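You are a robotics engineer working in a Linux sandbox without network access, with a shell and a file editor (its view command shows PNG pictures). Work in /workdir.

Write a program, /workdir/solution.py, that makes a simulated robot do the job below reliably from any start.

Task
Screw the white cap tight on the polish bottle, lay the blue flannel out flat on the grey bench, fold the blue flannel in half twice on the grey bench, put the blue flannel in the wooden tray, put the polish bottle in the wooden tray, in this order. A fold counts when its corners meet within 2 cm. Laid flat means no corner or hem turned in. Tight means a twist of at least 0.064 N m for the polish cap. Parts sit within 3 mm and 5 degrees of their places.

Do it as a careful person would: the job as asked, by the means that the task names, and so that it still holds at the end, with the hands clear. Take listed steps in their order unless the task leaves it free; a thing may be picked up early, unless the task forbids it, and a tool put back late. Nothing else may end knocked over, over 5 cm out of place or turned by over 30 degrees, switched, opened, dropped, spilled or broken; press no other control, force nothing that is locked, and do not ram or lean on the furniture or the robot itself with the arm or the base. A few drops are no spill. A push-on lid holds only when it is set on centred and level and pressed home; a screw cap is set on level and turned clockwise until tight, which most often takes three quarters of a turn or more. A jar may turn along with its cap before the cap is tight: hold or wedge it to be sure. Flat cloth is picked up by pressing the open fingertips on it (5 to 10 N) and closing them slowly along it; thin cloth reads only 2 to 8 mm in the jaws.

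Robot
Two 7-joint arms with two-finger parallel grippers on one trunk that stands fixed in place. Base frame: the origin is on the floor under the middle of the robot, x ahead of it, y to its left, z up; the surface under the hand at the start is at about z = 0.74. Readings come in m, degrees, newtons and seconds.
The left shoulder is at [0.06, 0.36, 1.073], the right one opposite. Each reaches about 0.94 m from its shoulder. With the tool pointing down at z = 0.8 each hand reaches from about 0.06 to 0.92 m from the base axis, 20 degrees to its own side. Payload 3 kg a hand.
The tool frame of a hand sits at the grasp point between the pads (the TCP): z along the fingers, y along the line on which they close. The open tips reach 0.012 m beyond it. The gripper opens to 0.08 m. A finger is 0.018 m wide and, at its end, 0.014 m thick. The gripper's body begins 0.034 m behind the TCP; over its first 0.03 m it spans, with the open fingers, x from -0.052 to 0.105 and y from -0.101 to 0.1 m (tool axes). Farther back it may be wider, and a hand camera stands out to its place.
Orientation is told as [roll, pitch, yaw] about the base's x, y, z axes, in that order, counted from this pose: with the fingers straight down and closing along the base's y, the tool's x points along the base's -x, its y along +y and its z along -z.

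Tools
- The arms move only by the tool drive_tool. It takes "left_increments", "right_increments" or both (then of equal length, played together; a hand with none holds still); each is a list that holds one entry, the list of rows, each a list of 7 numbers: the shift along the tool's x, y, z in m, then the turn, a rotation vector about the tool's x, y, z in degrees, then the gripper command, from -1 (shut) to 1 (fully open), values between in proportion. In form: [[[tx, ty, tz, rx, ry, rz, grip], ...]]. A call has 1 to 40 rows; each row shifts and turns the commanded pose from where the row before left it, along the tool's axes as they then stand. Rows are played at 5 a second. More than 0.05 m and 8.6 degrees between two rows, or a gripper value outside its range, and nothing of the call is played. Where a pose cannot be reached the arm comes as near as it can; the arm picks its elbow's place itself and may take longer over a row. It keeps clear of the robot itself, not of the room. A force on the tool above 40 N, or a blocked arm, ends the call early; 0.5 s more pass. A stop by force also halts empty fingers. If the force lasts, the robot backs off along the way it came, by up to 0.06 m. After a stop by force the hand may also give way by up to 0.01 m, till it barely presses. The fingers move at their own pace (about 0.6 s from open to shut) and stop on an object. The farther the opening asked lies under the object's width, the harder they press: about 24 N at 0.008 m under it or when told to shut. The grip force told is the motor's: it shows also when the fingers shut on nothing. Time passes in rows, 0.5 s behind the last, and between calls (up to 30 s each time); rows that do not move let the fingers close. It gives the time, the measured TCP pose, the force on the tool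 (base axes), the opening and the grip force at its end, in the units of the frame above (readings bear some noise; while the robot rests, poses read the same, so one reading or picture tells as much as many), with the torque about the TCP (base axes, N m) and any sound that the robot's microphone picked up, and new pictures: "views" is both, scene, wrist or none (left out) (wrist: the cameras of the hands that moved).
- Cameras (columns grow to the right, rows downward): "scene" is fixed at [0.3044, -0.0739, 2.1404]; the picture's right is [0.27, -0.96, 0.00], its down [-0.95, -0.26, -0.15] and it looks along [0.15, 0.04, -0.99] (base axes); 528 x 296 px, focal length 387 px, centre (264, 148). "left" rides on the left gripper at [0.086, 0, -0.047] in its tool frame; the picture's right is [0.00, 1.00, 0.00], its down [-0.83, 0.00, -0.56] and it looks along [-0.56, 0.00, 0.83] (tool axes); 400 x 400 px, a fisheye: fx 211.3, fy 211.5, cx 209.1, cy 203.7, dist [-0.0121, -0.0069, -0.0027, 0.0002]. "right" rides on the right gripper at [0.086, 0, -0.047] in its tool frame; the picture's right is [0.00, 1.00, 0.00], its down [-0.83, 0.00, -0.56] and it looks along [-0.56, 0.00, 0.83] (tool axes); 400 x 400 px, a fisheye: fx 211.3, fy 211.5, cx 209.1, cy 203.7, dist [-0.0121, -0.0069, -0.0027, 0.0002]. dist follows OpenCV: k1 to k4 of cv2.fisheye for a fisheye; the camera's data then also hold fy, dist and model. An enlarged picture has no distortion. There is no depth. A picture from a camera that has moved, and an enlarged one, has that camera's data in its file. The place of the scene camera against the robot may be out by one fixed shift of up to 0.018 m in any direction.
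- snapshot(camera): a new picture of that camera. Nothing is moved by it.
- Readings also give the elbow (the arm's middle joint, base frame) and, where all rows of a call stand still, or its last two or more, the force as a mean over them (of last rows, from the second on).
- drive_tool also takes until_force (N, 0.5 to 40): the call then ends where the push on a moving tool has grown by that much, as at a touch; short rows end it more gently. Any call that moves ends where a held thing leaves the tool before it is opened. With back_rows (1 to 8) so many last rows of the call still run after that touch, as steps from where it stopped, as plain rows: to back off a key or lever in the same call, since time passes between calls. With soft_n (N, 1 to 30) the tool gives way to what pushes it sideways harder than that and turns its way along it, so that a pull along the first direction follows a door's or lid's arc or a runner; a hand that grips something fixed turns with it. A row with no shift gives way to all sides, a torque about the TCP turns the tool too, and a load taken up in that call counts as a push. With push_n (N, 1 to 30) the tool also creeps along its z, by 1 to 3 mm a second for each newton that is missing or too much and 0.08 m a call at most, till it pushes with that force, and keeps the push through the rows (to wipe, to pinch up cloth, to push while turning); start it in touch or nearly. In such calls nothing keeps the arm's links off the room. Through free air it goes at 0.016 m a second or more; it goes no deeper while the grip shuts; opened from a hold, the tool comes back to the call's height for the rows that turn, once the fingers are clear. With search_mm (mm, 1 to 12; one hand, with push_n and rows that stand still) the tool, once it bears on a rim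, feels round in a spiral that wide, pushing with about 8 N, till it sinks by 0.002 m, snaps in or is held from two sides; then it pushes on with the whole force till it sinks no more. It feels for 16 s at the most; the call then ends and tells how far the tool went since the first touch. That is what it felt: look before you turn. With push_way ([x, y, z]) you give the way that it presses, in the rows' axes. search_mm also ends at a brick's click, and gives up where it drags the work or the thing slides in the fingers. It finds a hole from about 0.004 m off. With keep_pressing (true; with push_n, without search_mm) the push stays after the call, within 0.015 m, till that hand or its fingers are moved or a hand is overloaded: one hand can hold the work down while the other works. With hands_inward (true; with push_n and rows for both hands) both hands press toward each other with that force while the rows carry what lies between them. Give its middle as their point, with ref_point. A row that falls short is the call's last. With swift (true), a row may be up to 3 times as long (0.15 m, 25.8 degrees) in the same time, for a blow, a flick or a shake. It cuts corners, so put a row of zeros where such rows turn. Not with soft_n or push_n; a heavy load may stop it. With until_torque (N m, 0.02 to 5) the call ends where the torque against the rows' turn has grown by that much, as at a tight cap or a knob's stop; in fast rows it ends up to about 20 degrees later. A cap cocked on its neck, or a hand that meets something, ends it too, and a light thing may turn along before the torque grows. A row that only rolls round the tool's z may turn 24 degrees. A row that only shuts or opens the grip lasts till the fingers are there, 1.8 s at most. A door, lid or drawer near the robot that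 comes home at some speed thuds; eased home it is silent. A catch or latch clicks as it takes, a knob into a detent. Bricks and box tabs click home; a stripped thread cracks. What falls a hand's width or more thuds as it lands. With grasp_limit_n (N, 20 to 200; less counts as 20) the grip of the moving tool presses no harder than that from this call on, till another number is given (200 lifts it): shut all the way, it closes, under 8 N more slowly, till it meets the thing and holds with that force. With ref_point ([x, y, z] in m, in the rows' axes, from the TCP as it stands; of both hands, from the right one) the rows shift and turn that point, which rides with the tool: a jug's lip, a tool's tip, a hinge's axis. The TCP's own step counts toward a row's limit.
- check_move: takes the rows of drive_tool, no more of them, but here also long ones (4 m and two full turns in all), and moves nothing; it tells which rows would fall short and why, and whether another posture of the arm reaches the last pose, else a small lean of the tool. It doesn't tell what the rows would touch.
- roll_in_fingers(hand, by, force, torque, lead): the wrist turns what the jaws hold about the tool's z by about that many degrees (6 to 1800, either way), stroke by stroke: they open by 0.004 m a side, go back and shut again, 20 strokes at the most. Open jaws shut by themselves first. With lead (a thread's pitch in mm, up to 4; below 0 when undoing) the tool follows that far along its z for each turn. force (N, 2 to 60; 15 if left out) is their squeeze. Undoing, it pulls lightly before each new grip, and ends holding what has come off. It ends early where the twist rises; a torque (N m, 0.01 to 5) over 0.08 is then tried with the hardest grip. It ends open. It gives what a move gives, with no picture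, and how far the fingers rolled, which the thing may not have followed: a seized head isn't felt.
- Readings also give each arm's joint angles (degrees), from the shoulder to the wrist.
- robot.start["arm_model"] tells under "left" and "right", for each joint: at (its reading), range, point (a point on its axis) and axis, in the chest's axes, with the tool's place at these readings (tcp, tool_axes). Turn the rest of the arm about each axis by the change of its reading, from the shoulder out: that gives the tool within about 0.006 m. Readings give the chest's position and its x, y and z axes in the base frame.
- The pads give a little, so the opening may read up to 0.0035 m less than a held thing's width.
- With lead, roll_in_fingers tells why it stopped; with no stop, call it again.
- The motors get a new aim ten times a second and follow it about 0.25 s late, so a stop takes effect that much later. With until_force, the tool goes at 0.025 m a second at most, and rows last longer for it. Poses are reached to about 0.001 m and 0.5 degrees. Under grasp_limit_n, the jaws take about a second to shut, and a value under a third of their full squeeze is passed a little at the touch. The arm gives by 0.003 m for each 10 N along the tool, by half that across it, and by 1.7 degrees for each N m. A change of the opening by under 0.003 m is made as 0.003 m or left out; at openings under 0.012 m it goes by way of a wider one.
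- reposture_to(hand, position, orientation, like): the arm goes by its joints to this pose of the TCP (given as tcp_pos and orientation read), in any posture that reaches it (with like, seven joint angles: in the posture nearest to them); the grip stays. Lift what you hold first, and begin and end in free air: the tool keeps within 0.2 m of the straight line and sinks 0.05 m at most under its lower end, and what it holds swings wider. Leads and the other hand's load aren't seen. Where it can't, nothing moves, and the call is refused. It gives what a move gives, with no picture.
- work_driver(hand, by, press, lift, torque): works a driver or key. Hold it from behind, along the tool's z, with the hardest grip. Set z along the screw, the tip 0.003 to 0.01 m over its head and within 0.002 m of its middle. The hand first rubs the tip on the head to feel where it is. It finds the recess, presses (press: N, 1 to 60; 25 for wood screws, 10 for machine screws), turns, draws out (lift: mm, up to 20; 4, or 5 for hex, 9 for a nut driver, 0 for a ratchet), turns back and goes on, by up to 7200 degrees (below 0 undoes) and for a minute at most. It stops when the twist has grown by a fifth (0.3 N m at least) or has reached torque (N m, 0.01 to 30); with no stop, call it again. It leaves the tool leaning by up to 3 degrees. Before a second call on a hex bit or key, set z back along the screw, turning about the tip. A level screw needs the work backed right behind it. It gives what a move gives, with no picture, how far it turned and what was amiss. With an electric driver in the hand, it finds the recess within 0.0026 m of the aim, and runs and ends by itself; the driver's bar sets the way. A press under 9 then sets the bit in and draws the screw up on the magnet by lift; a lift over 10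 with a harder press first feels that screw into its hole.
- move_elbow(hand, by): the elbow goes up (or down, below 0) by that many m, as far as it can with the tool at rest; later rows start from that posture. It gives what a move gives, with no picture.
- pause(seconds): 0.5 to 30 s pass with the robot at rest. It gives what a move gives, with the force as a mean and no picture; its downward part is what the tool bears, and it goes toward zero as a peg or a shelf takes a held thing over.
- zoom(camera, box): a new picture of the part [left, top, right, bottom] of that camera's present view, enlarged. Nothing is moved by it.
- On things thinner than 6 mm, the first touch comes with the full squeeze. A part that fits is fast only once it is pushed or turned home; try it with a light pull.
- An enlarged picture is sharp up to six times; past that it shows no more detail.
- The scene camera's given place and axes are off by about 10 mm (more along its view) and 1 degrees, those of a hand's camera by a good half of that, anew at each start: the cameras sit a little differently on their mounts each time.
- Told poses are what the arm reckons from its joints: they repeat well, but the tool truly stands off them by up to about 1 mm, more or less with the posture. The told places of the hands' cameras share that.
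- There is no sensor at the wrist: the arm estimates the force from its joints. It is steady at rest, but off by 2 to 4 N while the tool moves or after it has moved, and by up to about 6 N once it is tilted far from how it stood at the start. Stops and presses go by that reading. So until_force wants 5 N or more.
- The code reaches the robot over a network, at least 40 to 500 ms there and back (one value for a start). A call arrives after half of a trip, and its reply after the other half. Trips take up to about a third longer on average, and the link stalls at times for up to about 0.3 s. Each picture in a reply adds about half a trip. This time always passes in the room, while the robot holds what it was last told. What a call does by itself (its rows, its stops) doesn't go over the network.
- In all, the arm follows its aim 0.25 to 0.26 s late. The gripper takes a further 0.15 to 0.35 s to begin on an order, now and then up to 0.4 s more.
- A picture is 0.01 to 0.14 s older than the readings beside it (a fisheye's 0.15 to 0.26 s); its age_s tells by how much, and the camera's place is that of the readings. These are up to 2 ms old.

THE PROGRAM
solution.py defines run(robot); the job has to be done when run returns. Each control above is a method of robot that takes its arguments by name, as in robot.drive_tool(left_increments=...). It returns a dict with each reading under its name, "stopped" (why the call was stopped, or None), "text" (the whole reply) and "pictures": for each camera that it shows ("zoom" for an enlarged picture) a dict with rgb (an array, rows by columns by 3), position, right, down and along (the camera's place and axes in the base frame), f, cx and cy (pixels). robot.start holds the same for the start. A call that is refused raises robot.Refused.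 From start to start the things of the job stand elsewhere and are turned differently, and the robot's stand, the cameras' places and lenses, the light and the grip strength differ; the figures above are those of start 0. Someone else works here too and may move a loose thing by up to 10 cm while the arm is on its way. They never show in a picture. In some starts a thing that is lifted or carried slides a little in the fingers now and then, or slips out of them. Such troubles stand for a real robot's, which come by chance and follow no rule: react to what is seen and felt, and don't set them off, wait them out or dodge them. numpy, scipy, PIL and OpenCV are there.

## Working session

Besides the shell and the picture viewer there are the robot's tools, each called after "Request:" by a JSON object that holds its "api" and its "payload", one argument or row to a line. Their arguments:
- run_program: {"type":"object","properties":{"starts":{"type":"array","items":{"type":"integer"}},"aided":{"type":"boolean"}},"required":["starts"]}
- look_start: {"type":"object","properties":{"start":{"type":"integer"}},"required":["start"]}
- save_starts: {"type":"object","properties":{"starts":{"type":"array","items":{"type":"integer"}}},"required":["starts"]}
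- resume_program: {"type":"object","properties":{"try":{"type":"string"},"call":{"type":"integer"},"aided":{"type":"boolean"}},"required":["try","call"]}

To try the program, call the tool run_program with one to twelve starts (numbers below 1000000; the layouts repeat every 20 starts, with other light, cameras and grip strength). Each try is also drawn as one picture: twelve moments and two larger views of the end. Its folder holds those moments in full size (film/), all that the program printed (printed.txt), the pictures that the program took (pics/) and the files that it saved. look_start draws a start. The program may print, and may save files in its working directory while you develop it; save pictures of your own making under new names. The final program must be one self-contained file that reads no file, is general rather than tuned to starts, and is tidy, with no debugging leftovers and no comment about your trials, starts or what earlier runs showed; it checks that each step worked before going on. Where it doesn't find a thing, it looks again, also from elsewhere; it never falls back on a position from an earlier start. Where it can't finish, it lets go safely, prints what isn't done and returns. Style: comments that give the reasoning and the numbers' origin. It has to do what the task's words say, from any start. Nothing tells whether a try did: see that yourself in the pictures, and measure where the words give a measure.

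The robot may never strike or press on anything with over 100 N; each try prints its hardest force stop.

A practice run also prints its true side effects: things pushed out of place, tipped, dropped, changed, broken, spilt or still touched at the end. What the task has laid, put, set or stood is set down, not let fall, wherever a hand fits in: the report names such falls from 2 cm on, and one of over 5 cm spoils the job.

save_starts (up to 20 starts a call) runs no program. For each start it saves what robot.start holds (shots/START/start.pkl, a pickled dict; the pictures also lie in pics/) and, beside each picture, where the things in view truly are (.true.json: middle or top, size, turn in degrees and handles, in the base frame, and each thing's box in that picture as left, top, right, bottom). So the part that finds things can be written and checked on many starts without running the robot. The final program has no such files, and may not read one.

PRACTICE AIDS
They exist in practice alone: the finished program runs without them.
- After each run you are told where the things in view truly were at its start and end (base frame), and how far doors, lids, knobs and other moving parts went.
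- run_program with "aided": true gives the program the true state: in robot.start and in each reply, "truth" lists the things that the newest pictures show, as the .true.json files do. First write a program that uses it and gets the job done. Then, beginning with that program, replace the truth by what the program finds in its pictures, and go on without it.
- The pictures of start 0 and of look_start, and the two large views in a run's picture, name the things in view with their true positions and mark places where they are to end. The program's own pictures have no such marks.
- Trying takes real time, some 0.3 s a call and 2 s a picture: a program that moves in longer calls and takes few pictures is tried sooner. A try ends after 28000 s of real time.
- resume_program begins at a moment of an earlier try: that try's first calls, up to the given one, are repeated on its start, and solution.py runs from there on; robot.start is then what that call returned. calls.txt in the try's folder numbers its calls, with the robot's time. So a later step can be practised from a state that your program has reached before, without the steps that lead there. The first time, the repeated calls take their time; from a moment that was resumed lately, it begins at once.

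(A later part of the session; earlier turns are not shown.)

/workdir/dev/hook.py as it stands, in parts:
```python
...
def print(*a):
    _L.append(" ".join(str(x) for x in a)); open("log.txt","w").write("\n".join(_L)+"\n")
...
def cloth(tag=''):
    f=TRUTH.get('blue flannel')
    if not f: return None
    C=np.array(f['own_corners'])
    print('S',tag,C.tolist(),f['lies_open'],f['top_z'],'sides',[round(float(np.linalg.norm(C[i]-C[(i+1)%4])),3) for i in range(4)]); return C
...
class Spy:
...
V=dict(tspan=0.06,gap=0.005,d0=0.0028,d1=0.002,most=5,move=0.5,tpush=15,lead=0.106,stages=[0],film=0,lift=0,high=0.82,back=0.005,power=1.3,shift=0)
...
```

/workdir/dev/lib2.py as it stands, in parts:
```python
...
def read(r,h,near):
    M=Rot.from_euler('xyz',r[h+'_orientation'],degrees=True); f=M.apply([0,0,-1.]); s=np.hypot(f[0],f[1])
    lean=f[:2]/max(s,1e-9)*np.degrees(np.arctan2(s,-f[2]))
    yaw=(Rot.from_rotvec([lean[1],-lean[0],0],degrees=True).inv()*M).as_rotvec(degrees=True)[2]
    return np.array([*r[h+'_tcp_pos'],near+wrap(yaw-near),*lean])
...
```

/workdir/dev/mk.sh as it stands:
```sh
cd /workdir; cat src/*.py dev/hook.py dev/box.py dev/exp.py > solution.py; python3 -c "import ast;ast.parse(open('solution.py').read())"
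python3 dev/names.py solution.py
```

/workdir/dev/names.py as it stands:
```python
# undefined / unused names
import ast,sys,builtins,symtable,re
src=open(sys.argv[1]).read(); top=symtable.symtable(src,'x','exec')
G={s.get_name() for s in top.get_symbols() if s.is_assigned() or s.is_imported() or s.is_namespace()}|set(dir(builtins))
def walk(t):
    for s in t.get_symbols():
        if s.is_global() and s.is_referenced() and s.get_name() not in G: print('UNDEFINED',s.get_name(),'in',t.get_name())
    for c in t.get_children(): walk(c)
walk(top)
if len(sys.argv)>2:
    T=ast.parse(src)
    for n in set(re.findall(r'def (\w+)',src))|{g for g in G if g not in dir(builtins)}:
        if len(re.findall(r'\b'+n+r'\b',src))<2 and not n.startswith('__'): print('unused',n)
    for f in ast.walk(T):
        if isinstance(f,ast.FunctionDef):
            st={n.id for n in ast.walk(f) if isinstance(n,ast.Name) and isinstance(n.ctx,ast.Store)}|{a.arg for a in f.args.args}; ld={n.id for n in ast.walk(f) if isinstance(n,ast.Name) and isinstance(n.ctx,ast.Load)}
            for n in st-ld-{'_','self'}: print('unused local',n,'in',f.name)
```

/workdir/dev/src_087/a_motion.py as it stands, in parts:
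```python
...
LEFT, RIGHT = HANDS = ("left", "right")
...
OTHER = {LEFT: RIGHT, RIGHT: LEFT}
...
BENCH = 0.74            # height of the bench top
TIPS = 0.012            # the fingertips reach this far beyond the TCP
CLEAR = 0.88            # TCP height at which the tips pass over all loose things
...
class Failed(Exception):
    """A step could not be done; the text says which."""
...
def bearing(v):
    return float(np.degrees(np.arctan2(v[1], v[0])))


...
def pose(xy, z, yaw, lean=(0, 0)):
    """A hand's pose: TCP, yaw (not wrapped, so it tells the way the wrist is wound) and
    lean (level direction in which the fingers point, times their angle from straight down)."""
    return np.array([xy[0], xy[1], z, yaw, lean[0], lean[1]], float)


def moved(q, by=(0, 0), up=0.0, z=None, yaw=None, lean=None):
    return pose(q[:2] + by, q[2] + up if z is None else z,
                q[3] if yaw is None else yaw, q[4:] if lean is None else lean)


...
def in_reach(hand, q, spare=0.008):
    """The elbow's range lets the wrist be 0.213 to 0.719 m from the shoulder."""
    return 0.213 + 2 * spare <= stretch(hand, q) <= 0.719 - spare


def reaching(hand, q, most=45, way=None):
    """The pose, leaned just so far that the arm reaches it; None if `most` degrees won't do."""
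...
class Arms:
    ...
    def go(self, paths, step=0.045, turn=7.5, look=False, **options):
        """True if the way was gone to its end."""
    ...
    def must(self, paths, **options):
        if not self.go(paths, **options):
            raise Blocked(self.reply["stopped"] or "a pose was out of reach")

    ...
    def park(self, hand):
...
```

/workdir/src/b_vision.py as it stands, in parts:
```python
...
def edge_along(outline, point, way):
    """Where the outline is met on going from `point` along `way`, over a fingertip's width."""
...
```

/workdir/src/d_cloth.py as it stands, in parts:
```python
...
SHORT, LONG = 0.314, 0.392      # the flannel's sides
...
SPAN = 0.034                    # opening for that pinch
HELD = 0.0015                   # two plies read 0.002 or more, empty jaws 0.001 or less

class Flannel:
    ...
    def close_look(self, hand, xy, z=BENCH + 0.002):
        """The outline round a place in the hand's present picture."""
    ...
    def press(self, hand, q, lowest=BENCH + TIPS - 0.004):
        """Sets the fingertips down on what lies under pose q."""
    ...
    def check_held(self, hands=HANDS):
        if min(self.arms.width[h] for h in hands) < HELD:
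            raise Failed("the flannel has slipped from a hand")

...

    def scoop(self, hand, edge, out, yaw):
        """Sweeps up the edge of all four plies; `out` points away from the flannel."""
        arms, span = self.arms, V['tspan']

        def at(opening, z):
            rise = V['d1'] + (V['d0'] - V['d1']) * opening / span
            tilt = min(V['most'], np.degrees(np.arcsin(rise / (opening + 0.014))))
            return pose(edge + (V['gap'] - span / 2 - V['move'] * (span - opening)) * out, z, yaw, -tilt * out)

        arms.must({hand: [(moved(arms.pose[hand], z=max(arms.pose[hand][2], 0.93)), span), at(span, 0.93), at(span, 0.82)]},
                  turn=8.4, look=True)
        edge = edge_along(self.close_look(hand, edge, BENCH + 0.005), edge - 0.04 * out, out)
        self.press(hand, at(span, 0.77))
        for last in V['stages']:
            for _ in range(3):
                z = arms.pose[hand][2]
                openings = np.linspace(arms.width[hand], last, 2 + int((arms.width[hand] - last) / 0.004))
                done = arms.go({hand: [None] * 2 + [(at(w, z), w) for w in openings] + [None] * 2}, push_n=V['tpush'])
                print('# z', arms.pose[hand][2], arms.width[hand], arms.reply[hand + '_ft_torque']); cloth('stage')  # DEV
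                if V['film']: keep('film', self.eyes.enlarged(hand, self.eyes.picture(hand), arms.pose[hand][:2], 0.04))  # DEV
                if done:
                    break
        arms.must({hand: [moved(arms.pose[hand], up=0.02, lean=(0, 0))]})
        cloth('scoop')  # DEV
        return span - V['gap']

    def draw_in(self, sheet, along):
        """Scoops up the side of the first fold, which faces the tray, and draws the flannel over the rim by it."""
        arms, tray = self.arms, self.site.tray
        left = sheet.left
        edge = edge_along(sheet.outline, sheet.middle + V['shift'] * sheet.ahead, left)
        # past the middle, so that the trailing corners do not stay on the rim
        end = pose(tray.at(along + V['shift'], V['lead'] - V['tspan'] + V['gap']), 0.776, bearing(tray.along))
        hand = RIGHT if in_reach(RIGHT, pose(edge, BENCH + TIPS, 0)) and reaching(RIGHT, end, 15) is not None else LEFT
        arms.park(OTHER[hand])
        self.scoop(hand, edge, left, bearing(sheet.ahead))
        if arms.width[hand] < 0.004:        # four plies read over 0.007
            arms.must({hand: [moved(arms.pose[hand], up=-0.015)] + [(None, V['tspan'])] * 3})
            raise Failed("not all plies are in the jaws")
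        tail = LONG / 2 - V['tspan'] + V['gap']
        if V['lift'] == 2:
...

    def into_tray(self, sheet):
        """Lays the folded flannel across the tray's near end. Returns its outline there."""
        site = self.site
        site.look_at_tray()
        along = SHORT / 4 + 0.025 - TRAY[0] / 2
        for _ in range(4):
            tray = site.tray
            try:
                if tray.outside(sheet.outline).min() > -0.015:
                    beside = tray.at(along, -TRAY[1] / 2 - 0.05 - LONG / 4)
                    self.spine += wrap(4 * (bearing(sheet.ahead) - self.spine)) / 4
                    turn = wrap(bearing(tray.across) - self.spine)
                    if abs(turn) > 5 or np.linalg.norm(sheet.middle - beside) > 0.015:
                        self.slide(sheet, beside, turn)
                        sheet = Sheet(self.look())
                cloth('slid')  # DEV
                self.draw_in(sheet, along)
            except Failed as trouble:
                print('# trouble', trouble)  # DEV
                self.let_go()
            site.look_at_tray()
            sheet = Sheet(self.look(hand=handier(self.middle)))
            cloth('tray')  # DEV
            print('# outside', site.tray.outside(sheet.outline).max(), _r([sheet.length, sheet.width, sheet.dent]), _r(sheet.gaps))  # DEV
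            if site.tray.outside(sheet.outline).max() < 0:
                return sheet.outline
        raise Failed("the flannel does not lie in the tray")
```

```bash
cd /workdir; cat src/b_vision.py
```

```text
# ---------------------------------------------------------------- cameras

def project(picture, points):
    ray = np.asarray(points, float) - picture["position"]
    x, y, z = ray @ picture["right"], ray @ picture["down"], ray @ picture["along"]
    if picture.get("model") == "fisheye":
        radius = np.hypot(x, y) + 1e-12
        angle = np.arctan2(radius, z)
        scale = angle * np.polyval([*picture["dist"][::-1], 1], angle ** 2) / radius
    else:
        scale = 1 / np.maximum(z, 1e-6)
    return np.stack([picture["cx"] + picture["f"] * x * scale,
                     picture["cy"] + picture.get("fy", picture["f"]) * y * scale], -1)


def remounted(picture, error):
    """The picture with its camera shifted and turned by the mount's error, given in tool axes."""
    axes, change = picture["tool"], error - picture.get("error", 0)
    turn = Rotation.from_rotvec(axes @ change[3:]).as_matrix()
    return dict(picture, error=error, position=picture["position"] + axes @ change[:3],
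                **{name: turn @ picture[name] for name in ("right", "down", "along")})


def find_pads(pictures, tcp):
    """The last picture, a point on each open pad, and the pixels at which these show.

    The pads are the only thing that is dark in pictures from different places. The point is where
    a pad's end meets its innermost bulge, at (0.0065, +-0.0368, 0.011) in the tool frame."""
    axes = pictures[-1]["tool"]
    grey = np.max([p["rgb"].mean(2) / np.median(p["rgb"][100:300, 100:300]) for p in pictures], 0)
    grey = cv2.GaussianBlur(grey, (0, 0), 0.7)
    seen = []
    for side in (-1, 1):
        corner = project(pictures[-1], tcp + axes @ [0, side * 0.043, 0.003]).astype(int) - 45
        patch = cv2.resize(grey[corner[1]:corner[1] + 90, corner[0]:corner[0] + 90], None,
                           fx=4, fy=4, interpolation=cv2.INTER_CUBIC)
        dark = patch < 0.52 * np.percentile(patch, 4) + 0.48 * np.median(patch)
        dark = cv2.morphologyEx(dark.astype("u1"), cv2.MORPH_OPEN, disc(25))
        _, labels, stats, middles = cv2.connectedComponentsWithStats(dark)
        weight = stats[1:, cv2.CC_STAT_AREA] / (1 + ((middles[1:] - 180) ** 2).sum(1) / 100 ** 2)
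        if len(weight) == 0:
            return None
        rows, columns = np.nonzero(labels == 1 + np.argmax(weight))
        if not 8000 < len(rows) < 30000:        # a pad covers about 28 x 42 px, here 4 times enlarged
            return None
        end = np.percentile(rows, 2)
        bulge = np.percentile(columns[rows < end + 104], 50 - 48 * side)
        seen.append(corner + (np.array([bulge, end]) + 0.5) / 4 - 0.5)
    marks = tcp + np.array([[0.0065, -0.0368, 0.011], [0.0065, 0.0368, 0.011]]) @ axes.T
    return pictures[-1], marks, np.array(seen)


def fit_mount(pads, views=()):
    """The mount's error that best explains where the pads show and, in `views`, the same points
    on the bench as (picture, places). Returns it with the points' true places and the misfit."""
    spread = np.repeat([0.005, 0.009], 3)       # of the mounts: half the scene camera's, in m and radians
    known = [(pads[0], pads[1], pads[2])] if pads else []
    shown = [(picture, project(picture, on_bench(places))) for picture, places in views]

    def misfit(x):
        off = [(project(remounted(p, x[:6]), marks) - seen) / 0.7 for p, marks, seen in known]
        off += [(project(remounted(p, x[:6]), on_bench(x[6:])) - seen) / 0.4 for p, seen in shown]
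        return np.concatenate([x[:6] / spread] + [part.ravel() for part in off])

    fit = least_squares(misfit, np.append(np.zeros(6), views[0][1] if views else []), x_scale=0.005)
    return fit.x[:6], fit.x[6:].reshape(-1, 2), fit.cost


def on_bench(places, z=BENCH + 0.002):
    places = np.reshape(places, (-1, 2))
    return np.c_[places, np.full(len(places), z)]


def disc(size):
    return cv2.getStructuringElement(cv2.MORPH_ELLIPSE, (size, size))


class Plan:
    """A picture redrawn as seen from straight above, true to scale at one height."""

    def __init__(self, pictures, middle, half, z=BENCH + 0.002, grain=0.001, below=0.25):
        self.grain, self.z = grain, z
        self.origin = np.asarray(middle, float)[:2] - half
        size = np.round(2 * np.broadcast_to(half, 2) / grain).astype(int)
        self.xy = self.place(np.stack(np.meshgrid(np.arange(size[0]), np.arange(size[1])), -1))
        points = np.dstack([self.xy, np.full(self.xy.shape[:2], z)])
        self.rgb = np.zeros((size[1], size[0], 3), "f4")
        self.seen = np.zeros((size[1], size[0]), bool)
        for picture in pictures:
            pixel = project(picture, points).astype("f4")
            height, width = picture["rgb"].shape[:2]
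            inside = (pixel > 1).all(-1) & (pixel < [width - 2, height - 2]).all(-1)
            inside &= open_view(picture, points, below)
            rgb = cv2.remap(picture["rgb"], pixel[..., 0], pixel[..., 1], cv2.INTER_CUBIC)
            self.rgb[inside] = rgb[inside]
            self.seen |= inside

    def place(self, pixel):
        return self.origin + (np.asarray(pixel) + 0.5) * self.grain

    def tint(self, white):
        """Logarithms of red and of blue over green, less those of the grey bench."""
        return tints(cv2.GaussianBlur(self.rgb, (0, 0), 0.8)) - white

    def outlines(self, mask):
        """The outlines of a mask's blobs in the base frame, the largest first."""
        found = cv2.findContours(mask.astype("u1"), cv2.RETR_EXTERNAL, cv2.CHAIN_APPROX_NONE)[0]
        return [self.place(c[:, 0]) for c in sorted(found, key=cv2.contourArea, reverse=True)]


def open_view(picture, points, below=0.25):
    """Which points lie within the lens's circle and short of the fingers, whose tips show
    14 degrees (a slope of 0.25) below its axis."""
    ray = points - picture["position"]
    along = ray @ picture["along"]
    return (along > 0.59 * np.linalg.norm(ray, axis=-1)) & (ray @ picture["down"] < below * along)


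def tints(rgb):
    level = np.log(np.asarray(rgb, "f4") + 8)
    return level[..., [0, 2]] - level[..., [1]]


def area(outline):
    return cv2.contourArea(np.asarray(outline, "f4"))


# ---------------------------------------------------------------- the flannel in pictures

def blue_mask(plan, white):
    """The flannel is 0.75 bluer than red, so its edge lies at half that; the sheen on its
    ridges brings it down to 0.2. Teal things are no bluer than they are green."""
    tint = plan.tint(white)
    blueness = (tint[..., 1] - tint[..., 0]) * (plan.seen & (tint[..., 1] > 0.04))
    sheen = cv2.erode((blueness > 0.18).astype("u1"), disc(5))
    return cv2.morphologyEx((blueness > 0.38) | sheen, cv2.MORPH_CLOSE, disc(3))


def flannel_outline(plan, white):
    """The outline of the largest blue patch, a point each millimetre, counter-clockwise."""
    found = plan.outlines(blue_mask(plan, white))
    if not found or area(found[0]) < 0.02 ** 2:
        return None
    line = gaussian_filter1d(found[0], 1.0, axis=0, mode="wrap")
    if cv2.contourArea(line.astype("f4"), True) < 0:
        line = line[::-1]
    line = np.vstack([line, line[:1]])
    length = np.append(0, np.cumsum(np.linalg.norm(np.diff(line, axis=0), axis=1)))
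    steps = np.arange(0, length[-1], 0.001)
    return np.stack([np.interp(steps, length, line[:, k]) for k in (0, 1)], 1)


BLUNT = 3.0      # the flaw from which a bend no longer passes for a corner


class Corner:
    """A corner of an outline: tip, way (unit bisector, inward), angle, index on the outline,
    and flaw: about 1 or less for a cut corner lying flat, more for the rounded bend of a fold."""

    def __init__(self, outline, index):
        hems, bend = [], 0
        for side in (-1, 1):
            hem = outline[(index + side * np.arange(4, 25)) % len(outline)]
            middle = hem.mean(0)
            along, across = np.linalg.svd(hem - middle)[2]
            hems.append((middle, along * np.sign(along @ (middle - outline[index]))))
            bend = max(bend, np.abs((hem - middle) @ across).max())
        (a, along_a), (b, along_b) = hems
        self.tip = a + along_a * np.linalg.lstsq(np.c_[along_a, -along_b], b - a, rcond=None)[0][0]
        self.way = unit(along_a + along_b)
        self.angle = np.degrees(np.arccos(np.clip(along_a @ along_b, -1, 1)))
        self.index = index
        blunt = np.linalg.norm(outline - self.tip, axis=1).min()
        self.flaw = abs(self.angle - 90) / 25 + bend / 0.001 + max(0, blunt - 0.002) / 0.002


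def inner_angles(outline, arm):
    """The angle at each point of an outline, between the points `arm` millimetres to either side."""
    back, ahead = np.roll(outline, arm, 0) - outline, np.roll(outline, -arm, 0) - outline
    cross = ahead[:, 0] * back[:, 1] - ahead[:, 1] * back[:, 0]
    return np.degrees(np.arctan2(cross, (back * ahead).sum(1))) % 360


def corners_of(outline, arm=12, widest=135):
    """Where the outline bends outward by more than 45 degrees within `arm` millimetres."""
    angle = inner_angles(outline, arm)
    sharpest = np.min([np.roll(angle, k) for k in range(-arm, arm + 1)], 0)
    return [Corner(outline, i) for i in np.nonzero((angle < widest) & (angle == sharpest))[0]]


def holds_on(outline, point):
    """The places to pinch: corners, blunt bends, under which a corner is often tucked, and
    the place nearest to a point."""
    found = [c for c in corners_of(outline) if c.flaw < BLUNT]
    nearest = np.linalg.norm(outline - point, axis=1).argmin()
    for bend in corners_of(outline, 40) + [Corner(outline, nearest)]:
        tip = outline[bend.index]
        if all(np.linalg.norm(c.tip - tip) > 0.035 for c in found):
            bend.tip, bend.flaw = tip, BLUNT
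            bend.way = leftward(unit(outline[(bend.index + 25) % len(outline)] - outline[bend.index - 25]))
            found.append(bend)
    return found


class Sheet:
    """Straight lines through the four sides of an outline. Their `corners` come in the order
    near left, near right, far right, far left; `gaps` tells how far the cloth stays off each,
    `points` its angle there, and `dent` how far it strays from the lines elsewhere."""

    def __init__(self, outline):
        box = cv2.boxPoints(cv2.minAreaRect(outline.astype("f4"))).astype(float)
        box = box[np.argsort([(bearing(p - box.mean(0)) - 90) % 360 for p in box])]
        sides = np.roll(box, -1, 0) - box
        depths = np.array([(outline - a) @ leftward(unit(side)) for a, side in zip(box, sides)])
        normals, offsets = [], []
        for k, (a, side) in enumerate(zip(box, sides)):
            hem = outline[(depths.argmin(0) == k) & (np.abs((outline - a) @ side / (side @ side) - 0.5) < 0.38)]
            line = [*unit(side), *a]
            if len(hem) > 20:
                line = cv2.fitLine((1000 * hem).astype("f4"), cv2.DIST_HUBER, 0, 0.01, 0.01).ravel() / [1, 1, 1000, 1000]
            normals.append(leftward(line[:2]))
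            offsets.append(normals[-1] @ line[2:])
        normals, offsets = np.array(normals), np.array(offsets)
        self.place(np.array([np.linalg.lstsq(normals[[k - 1, k]], offsets[[k - 1, k]], rcond=None)[0]
                             for k in range(4)]))
        to_corners = np.linalg.norm(outline[:, None] - self.corners, axis=-1)
        self.gaps = to_corners.min(0)
        self.points = np.array([inner_angles(outline, 7)[near].min() for near in (to_corners < self.gaps + 0.002).T])
        self.dent = np.abs(outline @ normals.T - offsets).min(1)[to_corners.min(1) > 0.05].max(initial=0)
        self.outline = outline

    def place(self, corners):
        self.corners, self.middle = corners, corners.mean(0)
        lengthwise = (corners[2] + corners[3] - corners[0] - corners[1]) / 2
        self.ahead, self.length = unit(lengthwise), np.linalg.norm(lengthwise)
        self.left = leftward(self.ahead)
        self.width = (corners[0] + corners[3] - corners[1] - corners[2]) @ self.left / 2


def edge_along(outline, point, way):
    """Where the outline is met on going from `point` along `way`, over a fingertip's width."""
    ahead, aside = ((outline - point) @ np.c_[way, leftward(way)]).T
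    met = ahead[(np.abs(aside) < 0.008) & (ahead > 0)]
    if len(met) == 0:
        raise Failed("an edge of the flannel is not to be seen")
    return point + way * np.median(met[met < met.min() + 0.015])


def twill(plan, way):
    """How plainly ribs show that cross `way` and stand 0.01 m apart, as those of the weave do."""
    level = np.log(plan.rgb.sum(2).clip(0) + 8)
    away = plan.xy - plan.xy.mean((0, 1))
    weight = np.exp(-(away ** 2).sum(2) / 0.04 ** 2) * plan.seen
    ribs = (level - cv2.GaussianBlur(level, (0, 0), 6)) * np.exp(2j * np.pi * away @ way / 0.01)
    return abs(np.sum(ribs * weight)) / (weight.sum() + 1)


# ---------------------------------------------------------------- the hard things in pictures

TRAY = np.array([0.32, 0.235])      # outside; its rim is 0.025 high and 0.005 thick
RIM, FLOOR = BENCH + 0.025, BENCH + 0.005
CAP_RADIUS, CAP_HEIGHT = 0.0125, 0.017
NECK = BENCH + 0.1055               # the white insert in the bottle's mouth, 0.0165 across
CAPPED = BENCH + 0.108              # the top of the cap once it is screwed down
BOTTLE_RADIUS = 0.021


def grey_mask(plan, white):
    """The bare bench: no tint, and neither much darker nor much lighter than most of it."""
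    level = cv2.GaussianBlur(plan.rgb.mean(2), (0, 0), 0.8)
    plain = plan.seen & (np.abs(plan.tint(white)).max(2) < 0.07)
    usual = np.percentile(level[plain], 60) if plain.any() else 1
    return plain & (level > 0.55 * usual) & (level < 1.35 * usual)


def front_edge(picture, white):
    """The x of the bench's front edge, where the largest grey patch ends toward the robot.
    About 0.007 m of that patch is the slab's front face."""
    plan = Plan([picture], (0.42, picture["position"][1]), (0.27, 0.2), z=BENCH, grain=0.002)
    grey = cv2.morphologyEx(grey_mask(plan, white).astype("u1"), cv2.MORPH_OPEN, disc(9))
    _, labels, stats, _ = cv2.connectedComponentsWithStats(grey)
    bench = labels == 1 + np.argmax(stats[1:, cv2.CC_STAT_AREA])
    return 0.007 + plan.origin[0] + plan.grain * np.median(bench.argmax(1)[bench.any(1)])


class Tray:
    """`along` points down its length, away from the robot, and `across` to its left."""

    def __init__(self, middle, yaw):
        self.middle, self.along, self.across = np.array(middle), heading(yaw), heading(yaw + 90)
        self.right = self.at(0, -TRAY[1] / 2)[1] - TRAY[0] / 2 * abs(self.along[1])

    def at(self, along, across):
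        return self.middle + along * self.along + across * self.across

    def local(self, points):
        return (np.asarray(points) - self.middle) @ np.c_[self.along, self.across]

    def outside(self, points):
        return (np.abs(self.local(points)) - TRAY / 2).max(-1)


def find_tray(picture, white):
    """Fits the tray's outline to a dark brown patch: red 0.37 over green, where the light
    wood of the next bench has 0.17. The flannel may lie in it."""
    plan = Plan([picture], (0.7, picture["position"][1]), (0.38, 0.5), z=RIM, grain=0.002)
    tint = plan.tint(white)
    brown = plan.seen & (tint[..., 0] > 0.24) & (tint[..., 1] < -0.1)
    inner = cv2.erode(plan.seen.astype("u1"), disc(7))
    for outline in plan.outlines(cv2.morphologyEx(brown.astype("u1"), cv2.MORPH_CLOSE, disc(3)))[:3]:
        column, row = ((outline - plan.origin) / plan.grain).astype(int).T
        edge = outline[inner[row, column] > 0]
        middle, _, yaw = cv2.minAreaRect(outline.astype("f4"))
        if len(edge) < 150:
            continue
        fit = least_squares(lambda p: Tray(p[:2], p[2]).outside(edge) + 0.001, [*middle, (yaw + 45) % 90 - 45],
                            loss="cauchy", f_scale=0.004, x_scale=[0.01, 0.01, 3])
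        tray = Tray(fit.x[:2], fit.x[2])
        on_rim = tray.local(edge[np.abs(fit.fun) < 0.008])
        if len(on_rim) > 0.5 * len(edge) and np.all(np.ptp(on_rim, axis=0) > (0.1, 0.21)):
            return tray
    return None


def white_discs(picture, white, middle, half, z, radius):
    """Middles of white discs of this radius at this height, the clearest first. A third of
    the rim may be faint, since a cap's white wall adjoins its top on the camera's side."""
    plan = Plan([picture], middle, half, z, 0.0005 if half < 0.08 else 0.001, below=0.42)
    level = cv2.GaussianBlur(np.log(np.maximum(plan.rgb[..., 2], 0) + 8), (0, 0), 0.7)
    ways = heading(np.arange(0, 360, 15)).T

    def ring(image, size):
        return np.array([cv2.warpAffine(image, np.c_[np.eye(2), -way * size / plan.grain], image.shape[::-1])
                         for way in ways])

    score = np.sort(ring(level, radius - 0.003) - ring(level, radius + 0.003), 0)[8]
    plain = (plan.seen & (np.abs(plan.tint(white)).max(2) < 0.12)).astype("f4")
    score *= (ring(plain, radius / 2).mean(0) > 0.8) & (ring(plan.seen.astype("f4"), radius + 0.004).min(0) > 0.9)
    steps = ring(level, radius - 0.001) - ring(level, radius + 0.001)
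    near = int(0.007 / plan.grain)
    peaks = np.argwhere((score > 0.1) & (score == cv2.dilate(score, disc(3 * near | 1))))
    found = []
    for row, column in sorted(peaks, key=lambda p: -score[tuple(p)]):
        part = np.s_[row - near:row + near + 1, column - near:column + near + 1]
        free = ways @ unit(plan.xy[row, column] - picture["position"][:2]) > -0.3
        fit = np.tanh(steps[free][(np.s_[:], *part)] / 0.3).mean(0)
        weight = np.maximum(fit - 0.85 * fit.max(), 1e-6)
        found.append(np.average(plan.xy[part].reshape(-1, 2), 0, weight.ravel()))
    return found


def colours_round(picture, xy, radius, z):
    ring = on_bench(xy + radius * heading(np.arange(0, 360, 15)).T, z)
    pixel = project(picture, ring).astype("f4")[None]
    return cv2.remap(picture["rgb"], pixel[..., 0], pixel[..., 1], cv2.INTER_LINEAR)[0]


def amber(tint):
    """The bottle is 1.0 redder than blue; the tray has 0.6."""
    return (tint[..., 0] - tint[..., 1] > 0.72) & (tint[..., 1] < -0.25)


def find_bottles(picture, white, middle, half, capped, floor=BENCH):
    """The bottle is a white top over an amber shoulder."""
    z, radius = (CAPPED, CAP_RADIUS) if capped else (NECK, 0.0082)
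    for xy in white_discs(picture, white, middle, half, z + floor - BENCH, radius):
        if amber(tints(colours_round(picture, xy, 0.017, floor + 0.075)) - white).mean() > 0.5:
            yield xy


class Cap:
    """A spot that may be the cap. Seen from straight above it is `upright` if it is a full disc.
    On its side it is a block, 0.017 m long in the direction `axis`; open end up it is hollow."""

    def __init__(self, outline, plan, lighter, brown):
        box = cv2.boxPoints(cv2.minAreaRect(1000 * outline.astype("f4"))).astype(float) / 1000
        short, long = sorted(np.diff(box[:3], axis=0), key=np.linalg.norm)
        self.xy, self.sides = box.mean(0), np.linalg.norm([short, long], axis=1)
        away = np.linalg.norm(plan.xy - self.xy, axis=-1)
        middle, rim = np.median(lighter[away < 0.005]), np.percentile(lighter[abs(away - 0.011) < 0.0015], 60)
        hollow = middle < 0.7 * rim
        self.axis = None if hollow or self.sides[0] > max(0.0205, 0.86 * self.sides[1]) else bearing(short)
        self.upright = not hollow and self.axis is None
        # The cap is 1.5 times as light as the bench and lies apart; the bottle's white top has amber by it.
        round_it = plan.seen & (abs(away - 0.025) < 0.007)
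        self.likely = ((rim > 1.03 if hollow else middle > 1.4) and brown[away < 0.025].mean() < 0.04
                       and np.sum(abs(lighter[round_it] - 0.9) < 0.3) > 0.7 * round_it.sum())


def find_caps(picture, white, middle, half):
    """Untinted spots of the cap's size: light ones, and dark ones for its inside."""
    plan = Plan([picture], middle, half, BENCH + CAP_HEIGHT)
    if not plan.seen.any():
        return
    blue = np.where(plan.seen, plan.rgb[..., 2], np.median(plan.rgb[plan.seen, 2])).clip(0, 255).astype("u1")
    lighter = (cv2.GaussianBlur(blue, (0, 0), 0.8) + 8.0) / (cv2.medianBlur(blue, 61) + 8.0)
    tint = plan.tint(white)
    plain = plan.seen & (np.abs(tint).max(2) < 0.15)
    for mask in (lighter > 1.25, lighter < 0.75):
        for outline in plan.outlines(cv2.morphologyEx((plain & mask).astype("u1"), cv2.MORPH_CLOSE, disc(3))):
            if 0.012 ** 2 < area(cv2.convexHull(outline.astype("f4"))) < 0.033 ** 2:
                cap = Cap(outline, plan, lighter, plan.seen & amber(tint))
                if cap.likely and 0.013 < cap.sides[0] and cap.sides[1] < 0.04:
                    yield cap
```

```bash
cd /workdir; cp -r src dev/src_094; python3 - <<'EOF'
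s=open('src/d_cloth.py').read()
a=s.index("    def scoop(self"); b=s.index("    def into_tray(self")
new='''    def scoop(self, hand, edge, out, yaw):
        """Sweeps up the edge of all four plies; `out` points away from the flannel. The outer finger
        runs along the bench, while the inner one stands still and pins the plies, so that none shifts."""
        arms = self.arms

        def at(opening, z):
            # the inner fingertip stands higher than the outer one by the pressed plies' thickness
            rise = 0.002 + 0.0008 * opening / SCOOP
            tilt = min(5, np.degrees(np.arcsin(rise / (opening + 0.014))))
            return pose(edge + (opening / 2 - SCOOPED) * out, z, yaw, -tilt * out)

        def sweep(last, push):
            openings = np.linspace(arms.width[hand], last, 2 + int(abs(arms.width[hand] - last) / 0.004))
            return arms.go({hand: [None] * 2 + [(at(w, arms.pose[hand][2]), w) for w in openings] + [None] * 2}, push_n=push)

        arms.must({hand: [(moved(arms.pose[hand], z=max(arms.pose[hand][2], 0.93)), SCOOP), at(SCOOP, 0.93), at(SCOOP, 0.82)]},
                  turn=8.4, look=True)
        edge = edge_along(self.close_look(hand, edge, BENCH + 0.005), edge - 0.04 * out, out)
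        self.press(hand, at(SCOOP, 0.77))
        any(sweep(0, 15) for _ in range(3))
        arms.must({hand: [moved(arms.pose[hand], up=0.02, lean=(0, 0))]})
        cloth('scoop')  # DEV
        if arms.width[hand] < 0.004:        # four plies read over 0.005, one reads 0.002
            self.press(hand, at(0, 0.77))
            sweep(SCOOP, 5)
            raise Failed("not all plies are in the jaws")

    def draw_in(self, sheet, along):
        """Scoops up the side of the first fold, which faces the tray, and draws the flannel over the rim by it."""
        arms, tray = self.arms, self.site.tray
        edge = edge_along(sheet.outline, sheet.middle, sheet.left)
        # 0.006 m past the middle, so that the trailing corners do not stay on the rim
        end = pose(tray.at(along, LONG / 4 + 0.006 - SCOOPED), 0.776, bearing(tray.along))
        hand = RIGHT if in_reach(RIGHT, pose(edge, BENCH + TIPS, 0)) and reaching(RIGHT, end, 15) is not None else LEFT
        arms.park(OTHER[hand])
        self.scoop(hand, edge, sheet.left, bearing(sheet.ahead))
        # Lower, the rim would hold the bottom ply back; higher, the plies would hang free and fan out.
        arc = [moved(end, -short * tray.across, z=z) for short, z in ((0.17, 0.865), (0.10, 0.86), (0.04, 0.83), (0.01, 0.80))]
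        arms.must({hand: [moved(arms.pose[hand], 0.01 * sheet.left, z=0.82), *arc, end, None]}, step=0.012)
        self.middle = tray.at(along, 0)
        self.check_held([hand])
        cloth('down')  # DEV
        arms.must({hand: [(None, 0.02)] * 3 + [moved(end, z=CLEAR)]}, step=0.015)

'''
s=s[:a]+new+s[b:]
s=s.replace('''HELD = 0.0015 ''','''SCOOP, SCOOPED = 0.06, 0.055    # opening for sweeping up all four plies, and how much of them it takes
HELD = 0.0015 ''')
open('src/d_cloth.py','w').write(s)
EOF
cat > dev/exp.py <<'EOF'
V.update(limit=38*60)
_run=run
def run(robot):
    try: _run(robot)
    except SystemExit: print('FAILED time limit')
EOF
cat dev/exp.py > dev/exp095.py; cat dev/exp_full.py >> dev/exp.py;  cat dev/exp.py; cat dev/mock.py | head -80; sh dev/mk.sh
```

```text
V.update(limit=38*60)
_run=run
def run(robot):
    try: _run(robot)
    except SystemExit: print('FAILED time limit')
def run(robot): _run(Spy(robot))
# kinematic stand-in for smoke tests: python3 dev/mock.py START
import sys,os,pickle,numpy as np,cv2
sys.path.insert(0,'/workdir/dev'); from lay import truth
from scipy.spatial.transform import Rotation as Rot
START=int(sys.argv[1]); d=f'/tmp/mock/start{START}'; os.makedirs(d,exist_ok=True); os.chdir(d)
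S={}; exec(compile(open('/workdir/solution.py').read(),'solution.py','exec'),S)
T=truth(START%20); st=pickle.load(open(f'/workdir/shots/{START%20}/start.pkl','rb'))
W=dict(cloth=np.array(T['blue flannel']['own_corners'])[[3,0,2],:2],bottle=np.array(T['polish bottle']['centre'][:2]),cap=np.array([*T['polish cap']['centre'][:2],.757]) if 'polish cap' in T else np.array([.44,.05,.757]),capped=False,turned=0)
tray=S['Tray'](T['care tray']['top'][:2],T['care tray']['yaw']+90); front=T['grey bench']['top'][0]-.435
def rect(c,yaw,l,w): u=S['heading'](yaw); v=S['leftward'](u); return np.array([c-u*l/2+v*w/2,c-u*l/2-v*w/2,c+u*l/2-v*w/2,c+u*l/2+v*w/2])
def render(p,n):
    px=np.stack(np.meshgrid(np.arange(n),np.arange(n)),-1); q=(px-[p['cx'],p['cy']])/p['f']
    if p.get('model'): r=np.linalg.norm(q,axis=-1,keepdims=True)+1e-9; v=np.dstack([q/r*np.sin(r),np.cos(r)])
    else: v=np.dstack([q,np.ones((n,n))])
    v=v@np.array([p['right'],p['down'],p['along']]); at=lambda z:p['position'][:2]+v[...,:2]*((z-p['position'][2])/np.minimum(v[...,2:],-1e-3))
    im=np.full((n,n,3),120,'u1'); im[at(.74)[...,0]<front]=(50,40,35); im[tray.outside(at(.765))<0]=(85,55,42)
    xy=at(.742); C=W['cloth']; sd=np.array([(xy-a)@S['leftward'](b-a) for a,b in zip(C,np.roll(C,-1,0))]); im[((sd>0).all(0)|(sd<0).all(0))&(xy[...,0]>front)]=(50,85,130)
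    im[np.linalg.norm(at(W['cap'][2])-W['cap'][:2],axis=-1)<.0125]=215
    for z in np.arange(.74,.826,.004): im[np.linalg.norm(at(z)-W['bottle'],axis=-1)<.021]=(95,45,12)
    im[np.linalg.norm(at(.845)-W['bottle'],axis=-1)<.011]=(95,45,12)
    im[np.linalg.norm(at(.848 if W['capped'] else .8455)-W['bottle'],axis=-1)<(.0125 if W['capped'] else .0082)]=215
    return im
class Robot:
    class Refused(Exception): pass
    def __init__(s):
        s.t=0; s.p={h:np.array(st[h+'_tcp_pos']) for h in S['HANDS']}; s.R={h:np.diag([-1.,1,-1]) for h in s.p}; s.w={h:.08 for h in s.p}; s.yaw={h:0. for h in s.p}; s.held={h:None for h in s.p}
        s.start=dict(st,**s.reply([])); s.start['pictures']=st['pictures']
    def cam(s,h):
        R=s.R[h]; return dict(position=s.p[h]+R@[.086,0,-.047],right=R@[0,1,0],down=R@[-.829,0,-.559],along=R@[-.559,0,.829],f=211.,fy=211.,cx=205.,cy=203.,dist=[0,0,0,0],model='fisheye')
    def reply(s,views,stopped=None,text=''):
        r=dict(time_s=s.t,stopped=stopped,text=text,pictures={})
        for h in s.p:
            r[h+'_tcp_pos']=s.p[h].copy(); r[h+'_orientation']=Rot.from_matrix(s.R[h]@np.diag([-1.,1,-1])).as_euler('xyz',degrees=True); r[h+'_width']=max(s.w[h],{'cap':.024,'bottle':.041,None:.007}[s.held[h]])
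            r[h+'_grasp_force']=0; r[h+'_contact_force']=[0,0,0]; r[h+'_ft_torque']=[0,0,0]
            j=S['SIDE'][h]*(s.yaw[h]-S['bearing'](S['outward'](h,s.p[h]))); r[h+'_joint angles']=[0]*6+[j]
            if not -209<j<119: print('JOINT7',h,round(j),sys._getframe(5).f_code.co_name)
            if h in views: c=s.cam(h); r['pictures'][h]=dict(c,rgb=render(c,400))
        C=W['cloth'] if len(W['cloth'])==4 else W['cloth'][[0,1,2,2]]
        r['truth']=[v for k,v in T.items() if k!='blue flannel']+[dict(T['blue flannel'],own_corners=np.c_[C,[.741]*4].tolist())]
        return r
    def drive_tool(s,views=None,**k):
        hs=[h for h in s.p if h+'_increments' in k]; stop=None
        for h in hs:
            rows=k[h+'_increments'][0]; assert 0<len(rows)<=40; s.t+=.2*len(rows)/len(hs)+.5
            for r in rows:
                r=np.array(r); assert np.linalg.norm(r[:3])<=.05 and abs(r[6])<=1+1e-9 and (np.linalg.norm(r[3:6])<=8.6 or (np.linalg.norm(np.r_[r[:3]*100,r[3:5]])<1e-3 and abs(r[5])<=24)),r
                s.p[h]=s.p[h]+s.R[h]@r[:3]; s.R[h]=s.R[h]@Rot.from_rotvec(r[3:6],degrees=True).as_matrix(); s.yaw[h]-=r[5]; w0=s.w[h]; s.w[h]=(r[6]+1)*.04
                onb=np.linalg.norm(s.p[h][:2]-W['bottle'])<.008; floor=.752
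                if s.w[h]<.02<w0 and not s.held[h]:
                    if onb and s.p[h][2]<.83: s.held[h]='bottle'
                    elif np.linalg.norm(s.p[h]-W['cap'])<.012: s.held[h]='cap'
                if s.held[h]=='cap' and s.w[h]>.026 and not W['capped']: W['cap'][2]=.757+.005*(tray.outside(W['cap'][:2])<0)
                if s.w[h]>{'cap':.026,'bottle':.043,None:0}[s.held[h]]: s.held[h]=None
                if s.held[h]=='bottle': W['bottle']=s.p[h][:2].copy(); floor=.819+.005*(tray.outside(W['bottle'])<0)
                if s.held[h]=='cap' and not W['capped']:
                    W['cap']=s.p[h]+[0,0,.002]
                    if onb and s.p[h][2]<.852: W['capped']=True
                if W['capped']: W['cap']=np.append(W['bottle'],.848)
                if onb and s.held[h]=='cap': floor=.8505 if W['turned']<200 else .8475; W['turned']+=r[5]
                elif onb and s.w[h]<.01 and not s.held[h]: floor=.861
                if s.p[h][2]<floor and (k.get('until_force') or k.get('push_n')):
                    s.p[h][2]=floor
                    if k.get('until_force'): stop='the push grew'; break
        return s.reply(hs if views else [],stop)
    def check_move(s,**k): return dict(text='ok')
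    def snapshot(s,camera): return s.reply([camera]) if camera!='scene' else dict(s.reply([]),pictures=st['pictures'])
    def pause(s,seconds): return s.reply([])
    def zoom(s,camera,box):
        c=s.cam(camera); q=(np.array([box[0]+box[2],box[1]+box[3]])/2-[c['cx'],c['cy']])/211; r=np.linalg.norm(q)+1e-9
        a=np.append(q/r*np.sin(r),np.cos(r))@np.array([c['right'],c['down'],c['along']]); rt=S['unit'](np.cross(c['down'],a))
        z=dict(position=c['position'],along=a,right=rt,down=np.cross(a,rt),cx=250.,cy=250.,f=250/np.tan((box[2]-box[0])/2/211)); return dict(s.reply([]),pictures={'zoom':dict(z,rgb=render(z,500))})
F=S['Flannel']; R=Robot()
def after(name,fn):
    old=getattr(F,name)
    def new(self,*a,**k): r=old(self,*a,**k); fn(self,*a); return r
    setattr(F,name,new)
after('bring_near',lambda f,c,o:W.update(cloth=W['cloth']+R.p['right'][:2]-c.tip))
after('hang_and_lay',lambda f,a:W.update(cloth=rect((R.p['left']+R.p['right'])[:2]/2-[.196,0],0,.389,.311)))
after('draw_on',lambda f,s,by:W.update(cloth=W['cloth']+[by,0]))
after('fold_once',lambda f,*a:W.update(cloth=rect(f.middle,0,.196,.311)))
```

```bash
cd /workdir; cat > dev/exp.py <<'EOF'
V.update(limit=38*60)
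_run=run
def run(robot):
    try: _run(Spy(robot))
    except SystemExit: print('FAILED time limit')
EOF
cp dev/exp.py dev/exp095.py; tail -30 dev/mock.py; sh dev/mk.sh; for s in 0 7 12; do python3 dev/mock.py $s FAILED Not '# trouble' '# outside' 2>&1 | tail -5; done
```

```text
                if onb and s.held[h]=='cap': floor=.8505 if W['turned']<200 else .8475; W['turned']+=r[5]
                elif onb and s.w[h]<.01 and not s.held[h]: floor=.861
                if s.p[h][2]<floor and (k.get('until_force') or k.get('push_n')):
                    s.p[h][2]=floor
                    if k.get('until_force'): stop='the push grew'; break
        return s.reply(hs if views else [],stop)
    def check_move(s,**k): return dict(text='ok')
    def snapshot(s,camera): return s.reply([camera]) if camera!='scene' else dict(s.reply([]),pictures=st['pictures'])
    def pause(s,seconds): return s.reply([])
    def zoom(s,camera,box):
        c=s.cam(camera); q=(np.array([box[0]+box[2],box[1]+box[3]])/2-[c['cx'],c['cy']])/211; r=np.linalg.norm(q)+1e-9
        a=np.append(q/r*np.sin(r),np.cos(r))@np.array([c['right'],c['down'],c['along']]); rt=S['unit'](np.cross(c['down'],a))
        z=dict(position=c['position'],along=a,right=rt,down=np.cross(a,rt),cx=250.,cy=250.,f=250/np.tan((box[2]-box[0])/2/211)); return dict(s.reply([]),pictures={'zoom':dict(z,rgb=render(z,500))})
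F=S['Flannel']; R=Robot()
def after(name,fn):
    old=getattr(F,name)
    def new(self,*a,**k): r=old(self,*a,**k); fn(self,*a); return r
    setattr(F,name,new)
after('bring_near',lambda f,c,o:W.update(cloth=W['cloth']+R.p['right'][:2]-c.tip))
after('hang_and_lay',lambda f,a:W.update(cloth=rect((R.p['left']+R.p['right'])[:2]/2-[.196,0],0,.389,.311)))
after('draw_on',lambda f,s,by:W.update(cloth=W['cloth']+[by,0]))
after('fold_once',lambda f,*a:W.update(cloth=rect(f.middle,0,.196,.311)))
after('fold_again',lambda f,*a:W.update(cloth=rect(f.middle,0,.196,.157)))
after('drag',lambda f,st,by,*a:W.update(cloth=W['cloth']+by*(sys._getframe(2).f_code.co_name!='draw_on')))
after('slide',lambda f,s,m,t:W.update(cloth=rect(m,t+S['bearing'](s.ahead),s.length,s.width)))
after('draw_in',lambda f,*a:W.update(cloth=rect(tray.at(-.04,0),S['bearing'](tray.along),.196,.157)))
if os.environ.get('BOX'): W['cloth']=rect(np.array([0.51,-0.30]),0,.314,.196) if os.environ['BOX']=='1' else np.array([[.304,-.189],[.288,-.503],[.679,-.527],[.693,-.222]])
if os.environ.get('BOX')=='3': W['cloth']=rect(np.array([0.386,-0.155]),0,.196,.314)
S['run'](R); print(START,'t=%.0f'%R.t)
if os.path.exists('log.txt'): print(*[l[:150] for l in open('log.txt').read().split('\n') if l.startswith(tuple(sys.argv[2:]) or ('FAILED','Not'))],sep='\n')
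0 t=375
# outside -0.022378753136712726 [0.195, 0.156, 0.0] [0.001, 0.001, 0.001, 0.001]
7 t=410
# outside -0.02228268233743455 [0.195, 0.156, 0.0] [0.001, 0.001, 0.001, 0.001]
12 t=413
# outside -0.022108098909294105 [0.195, 0.156, 0.001] [0.001, 0.001, 0.002, 0.001]
```

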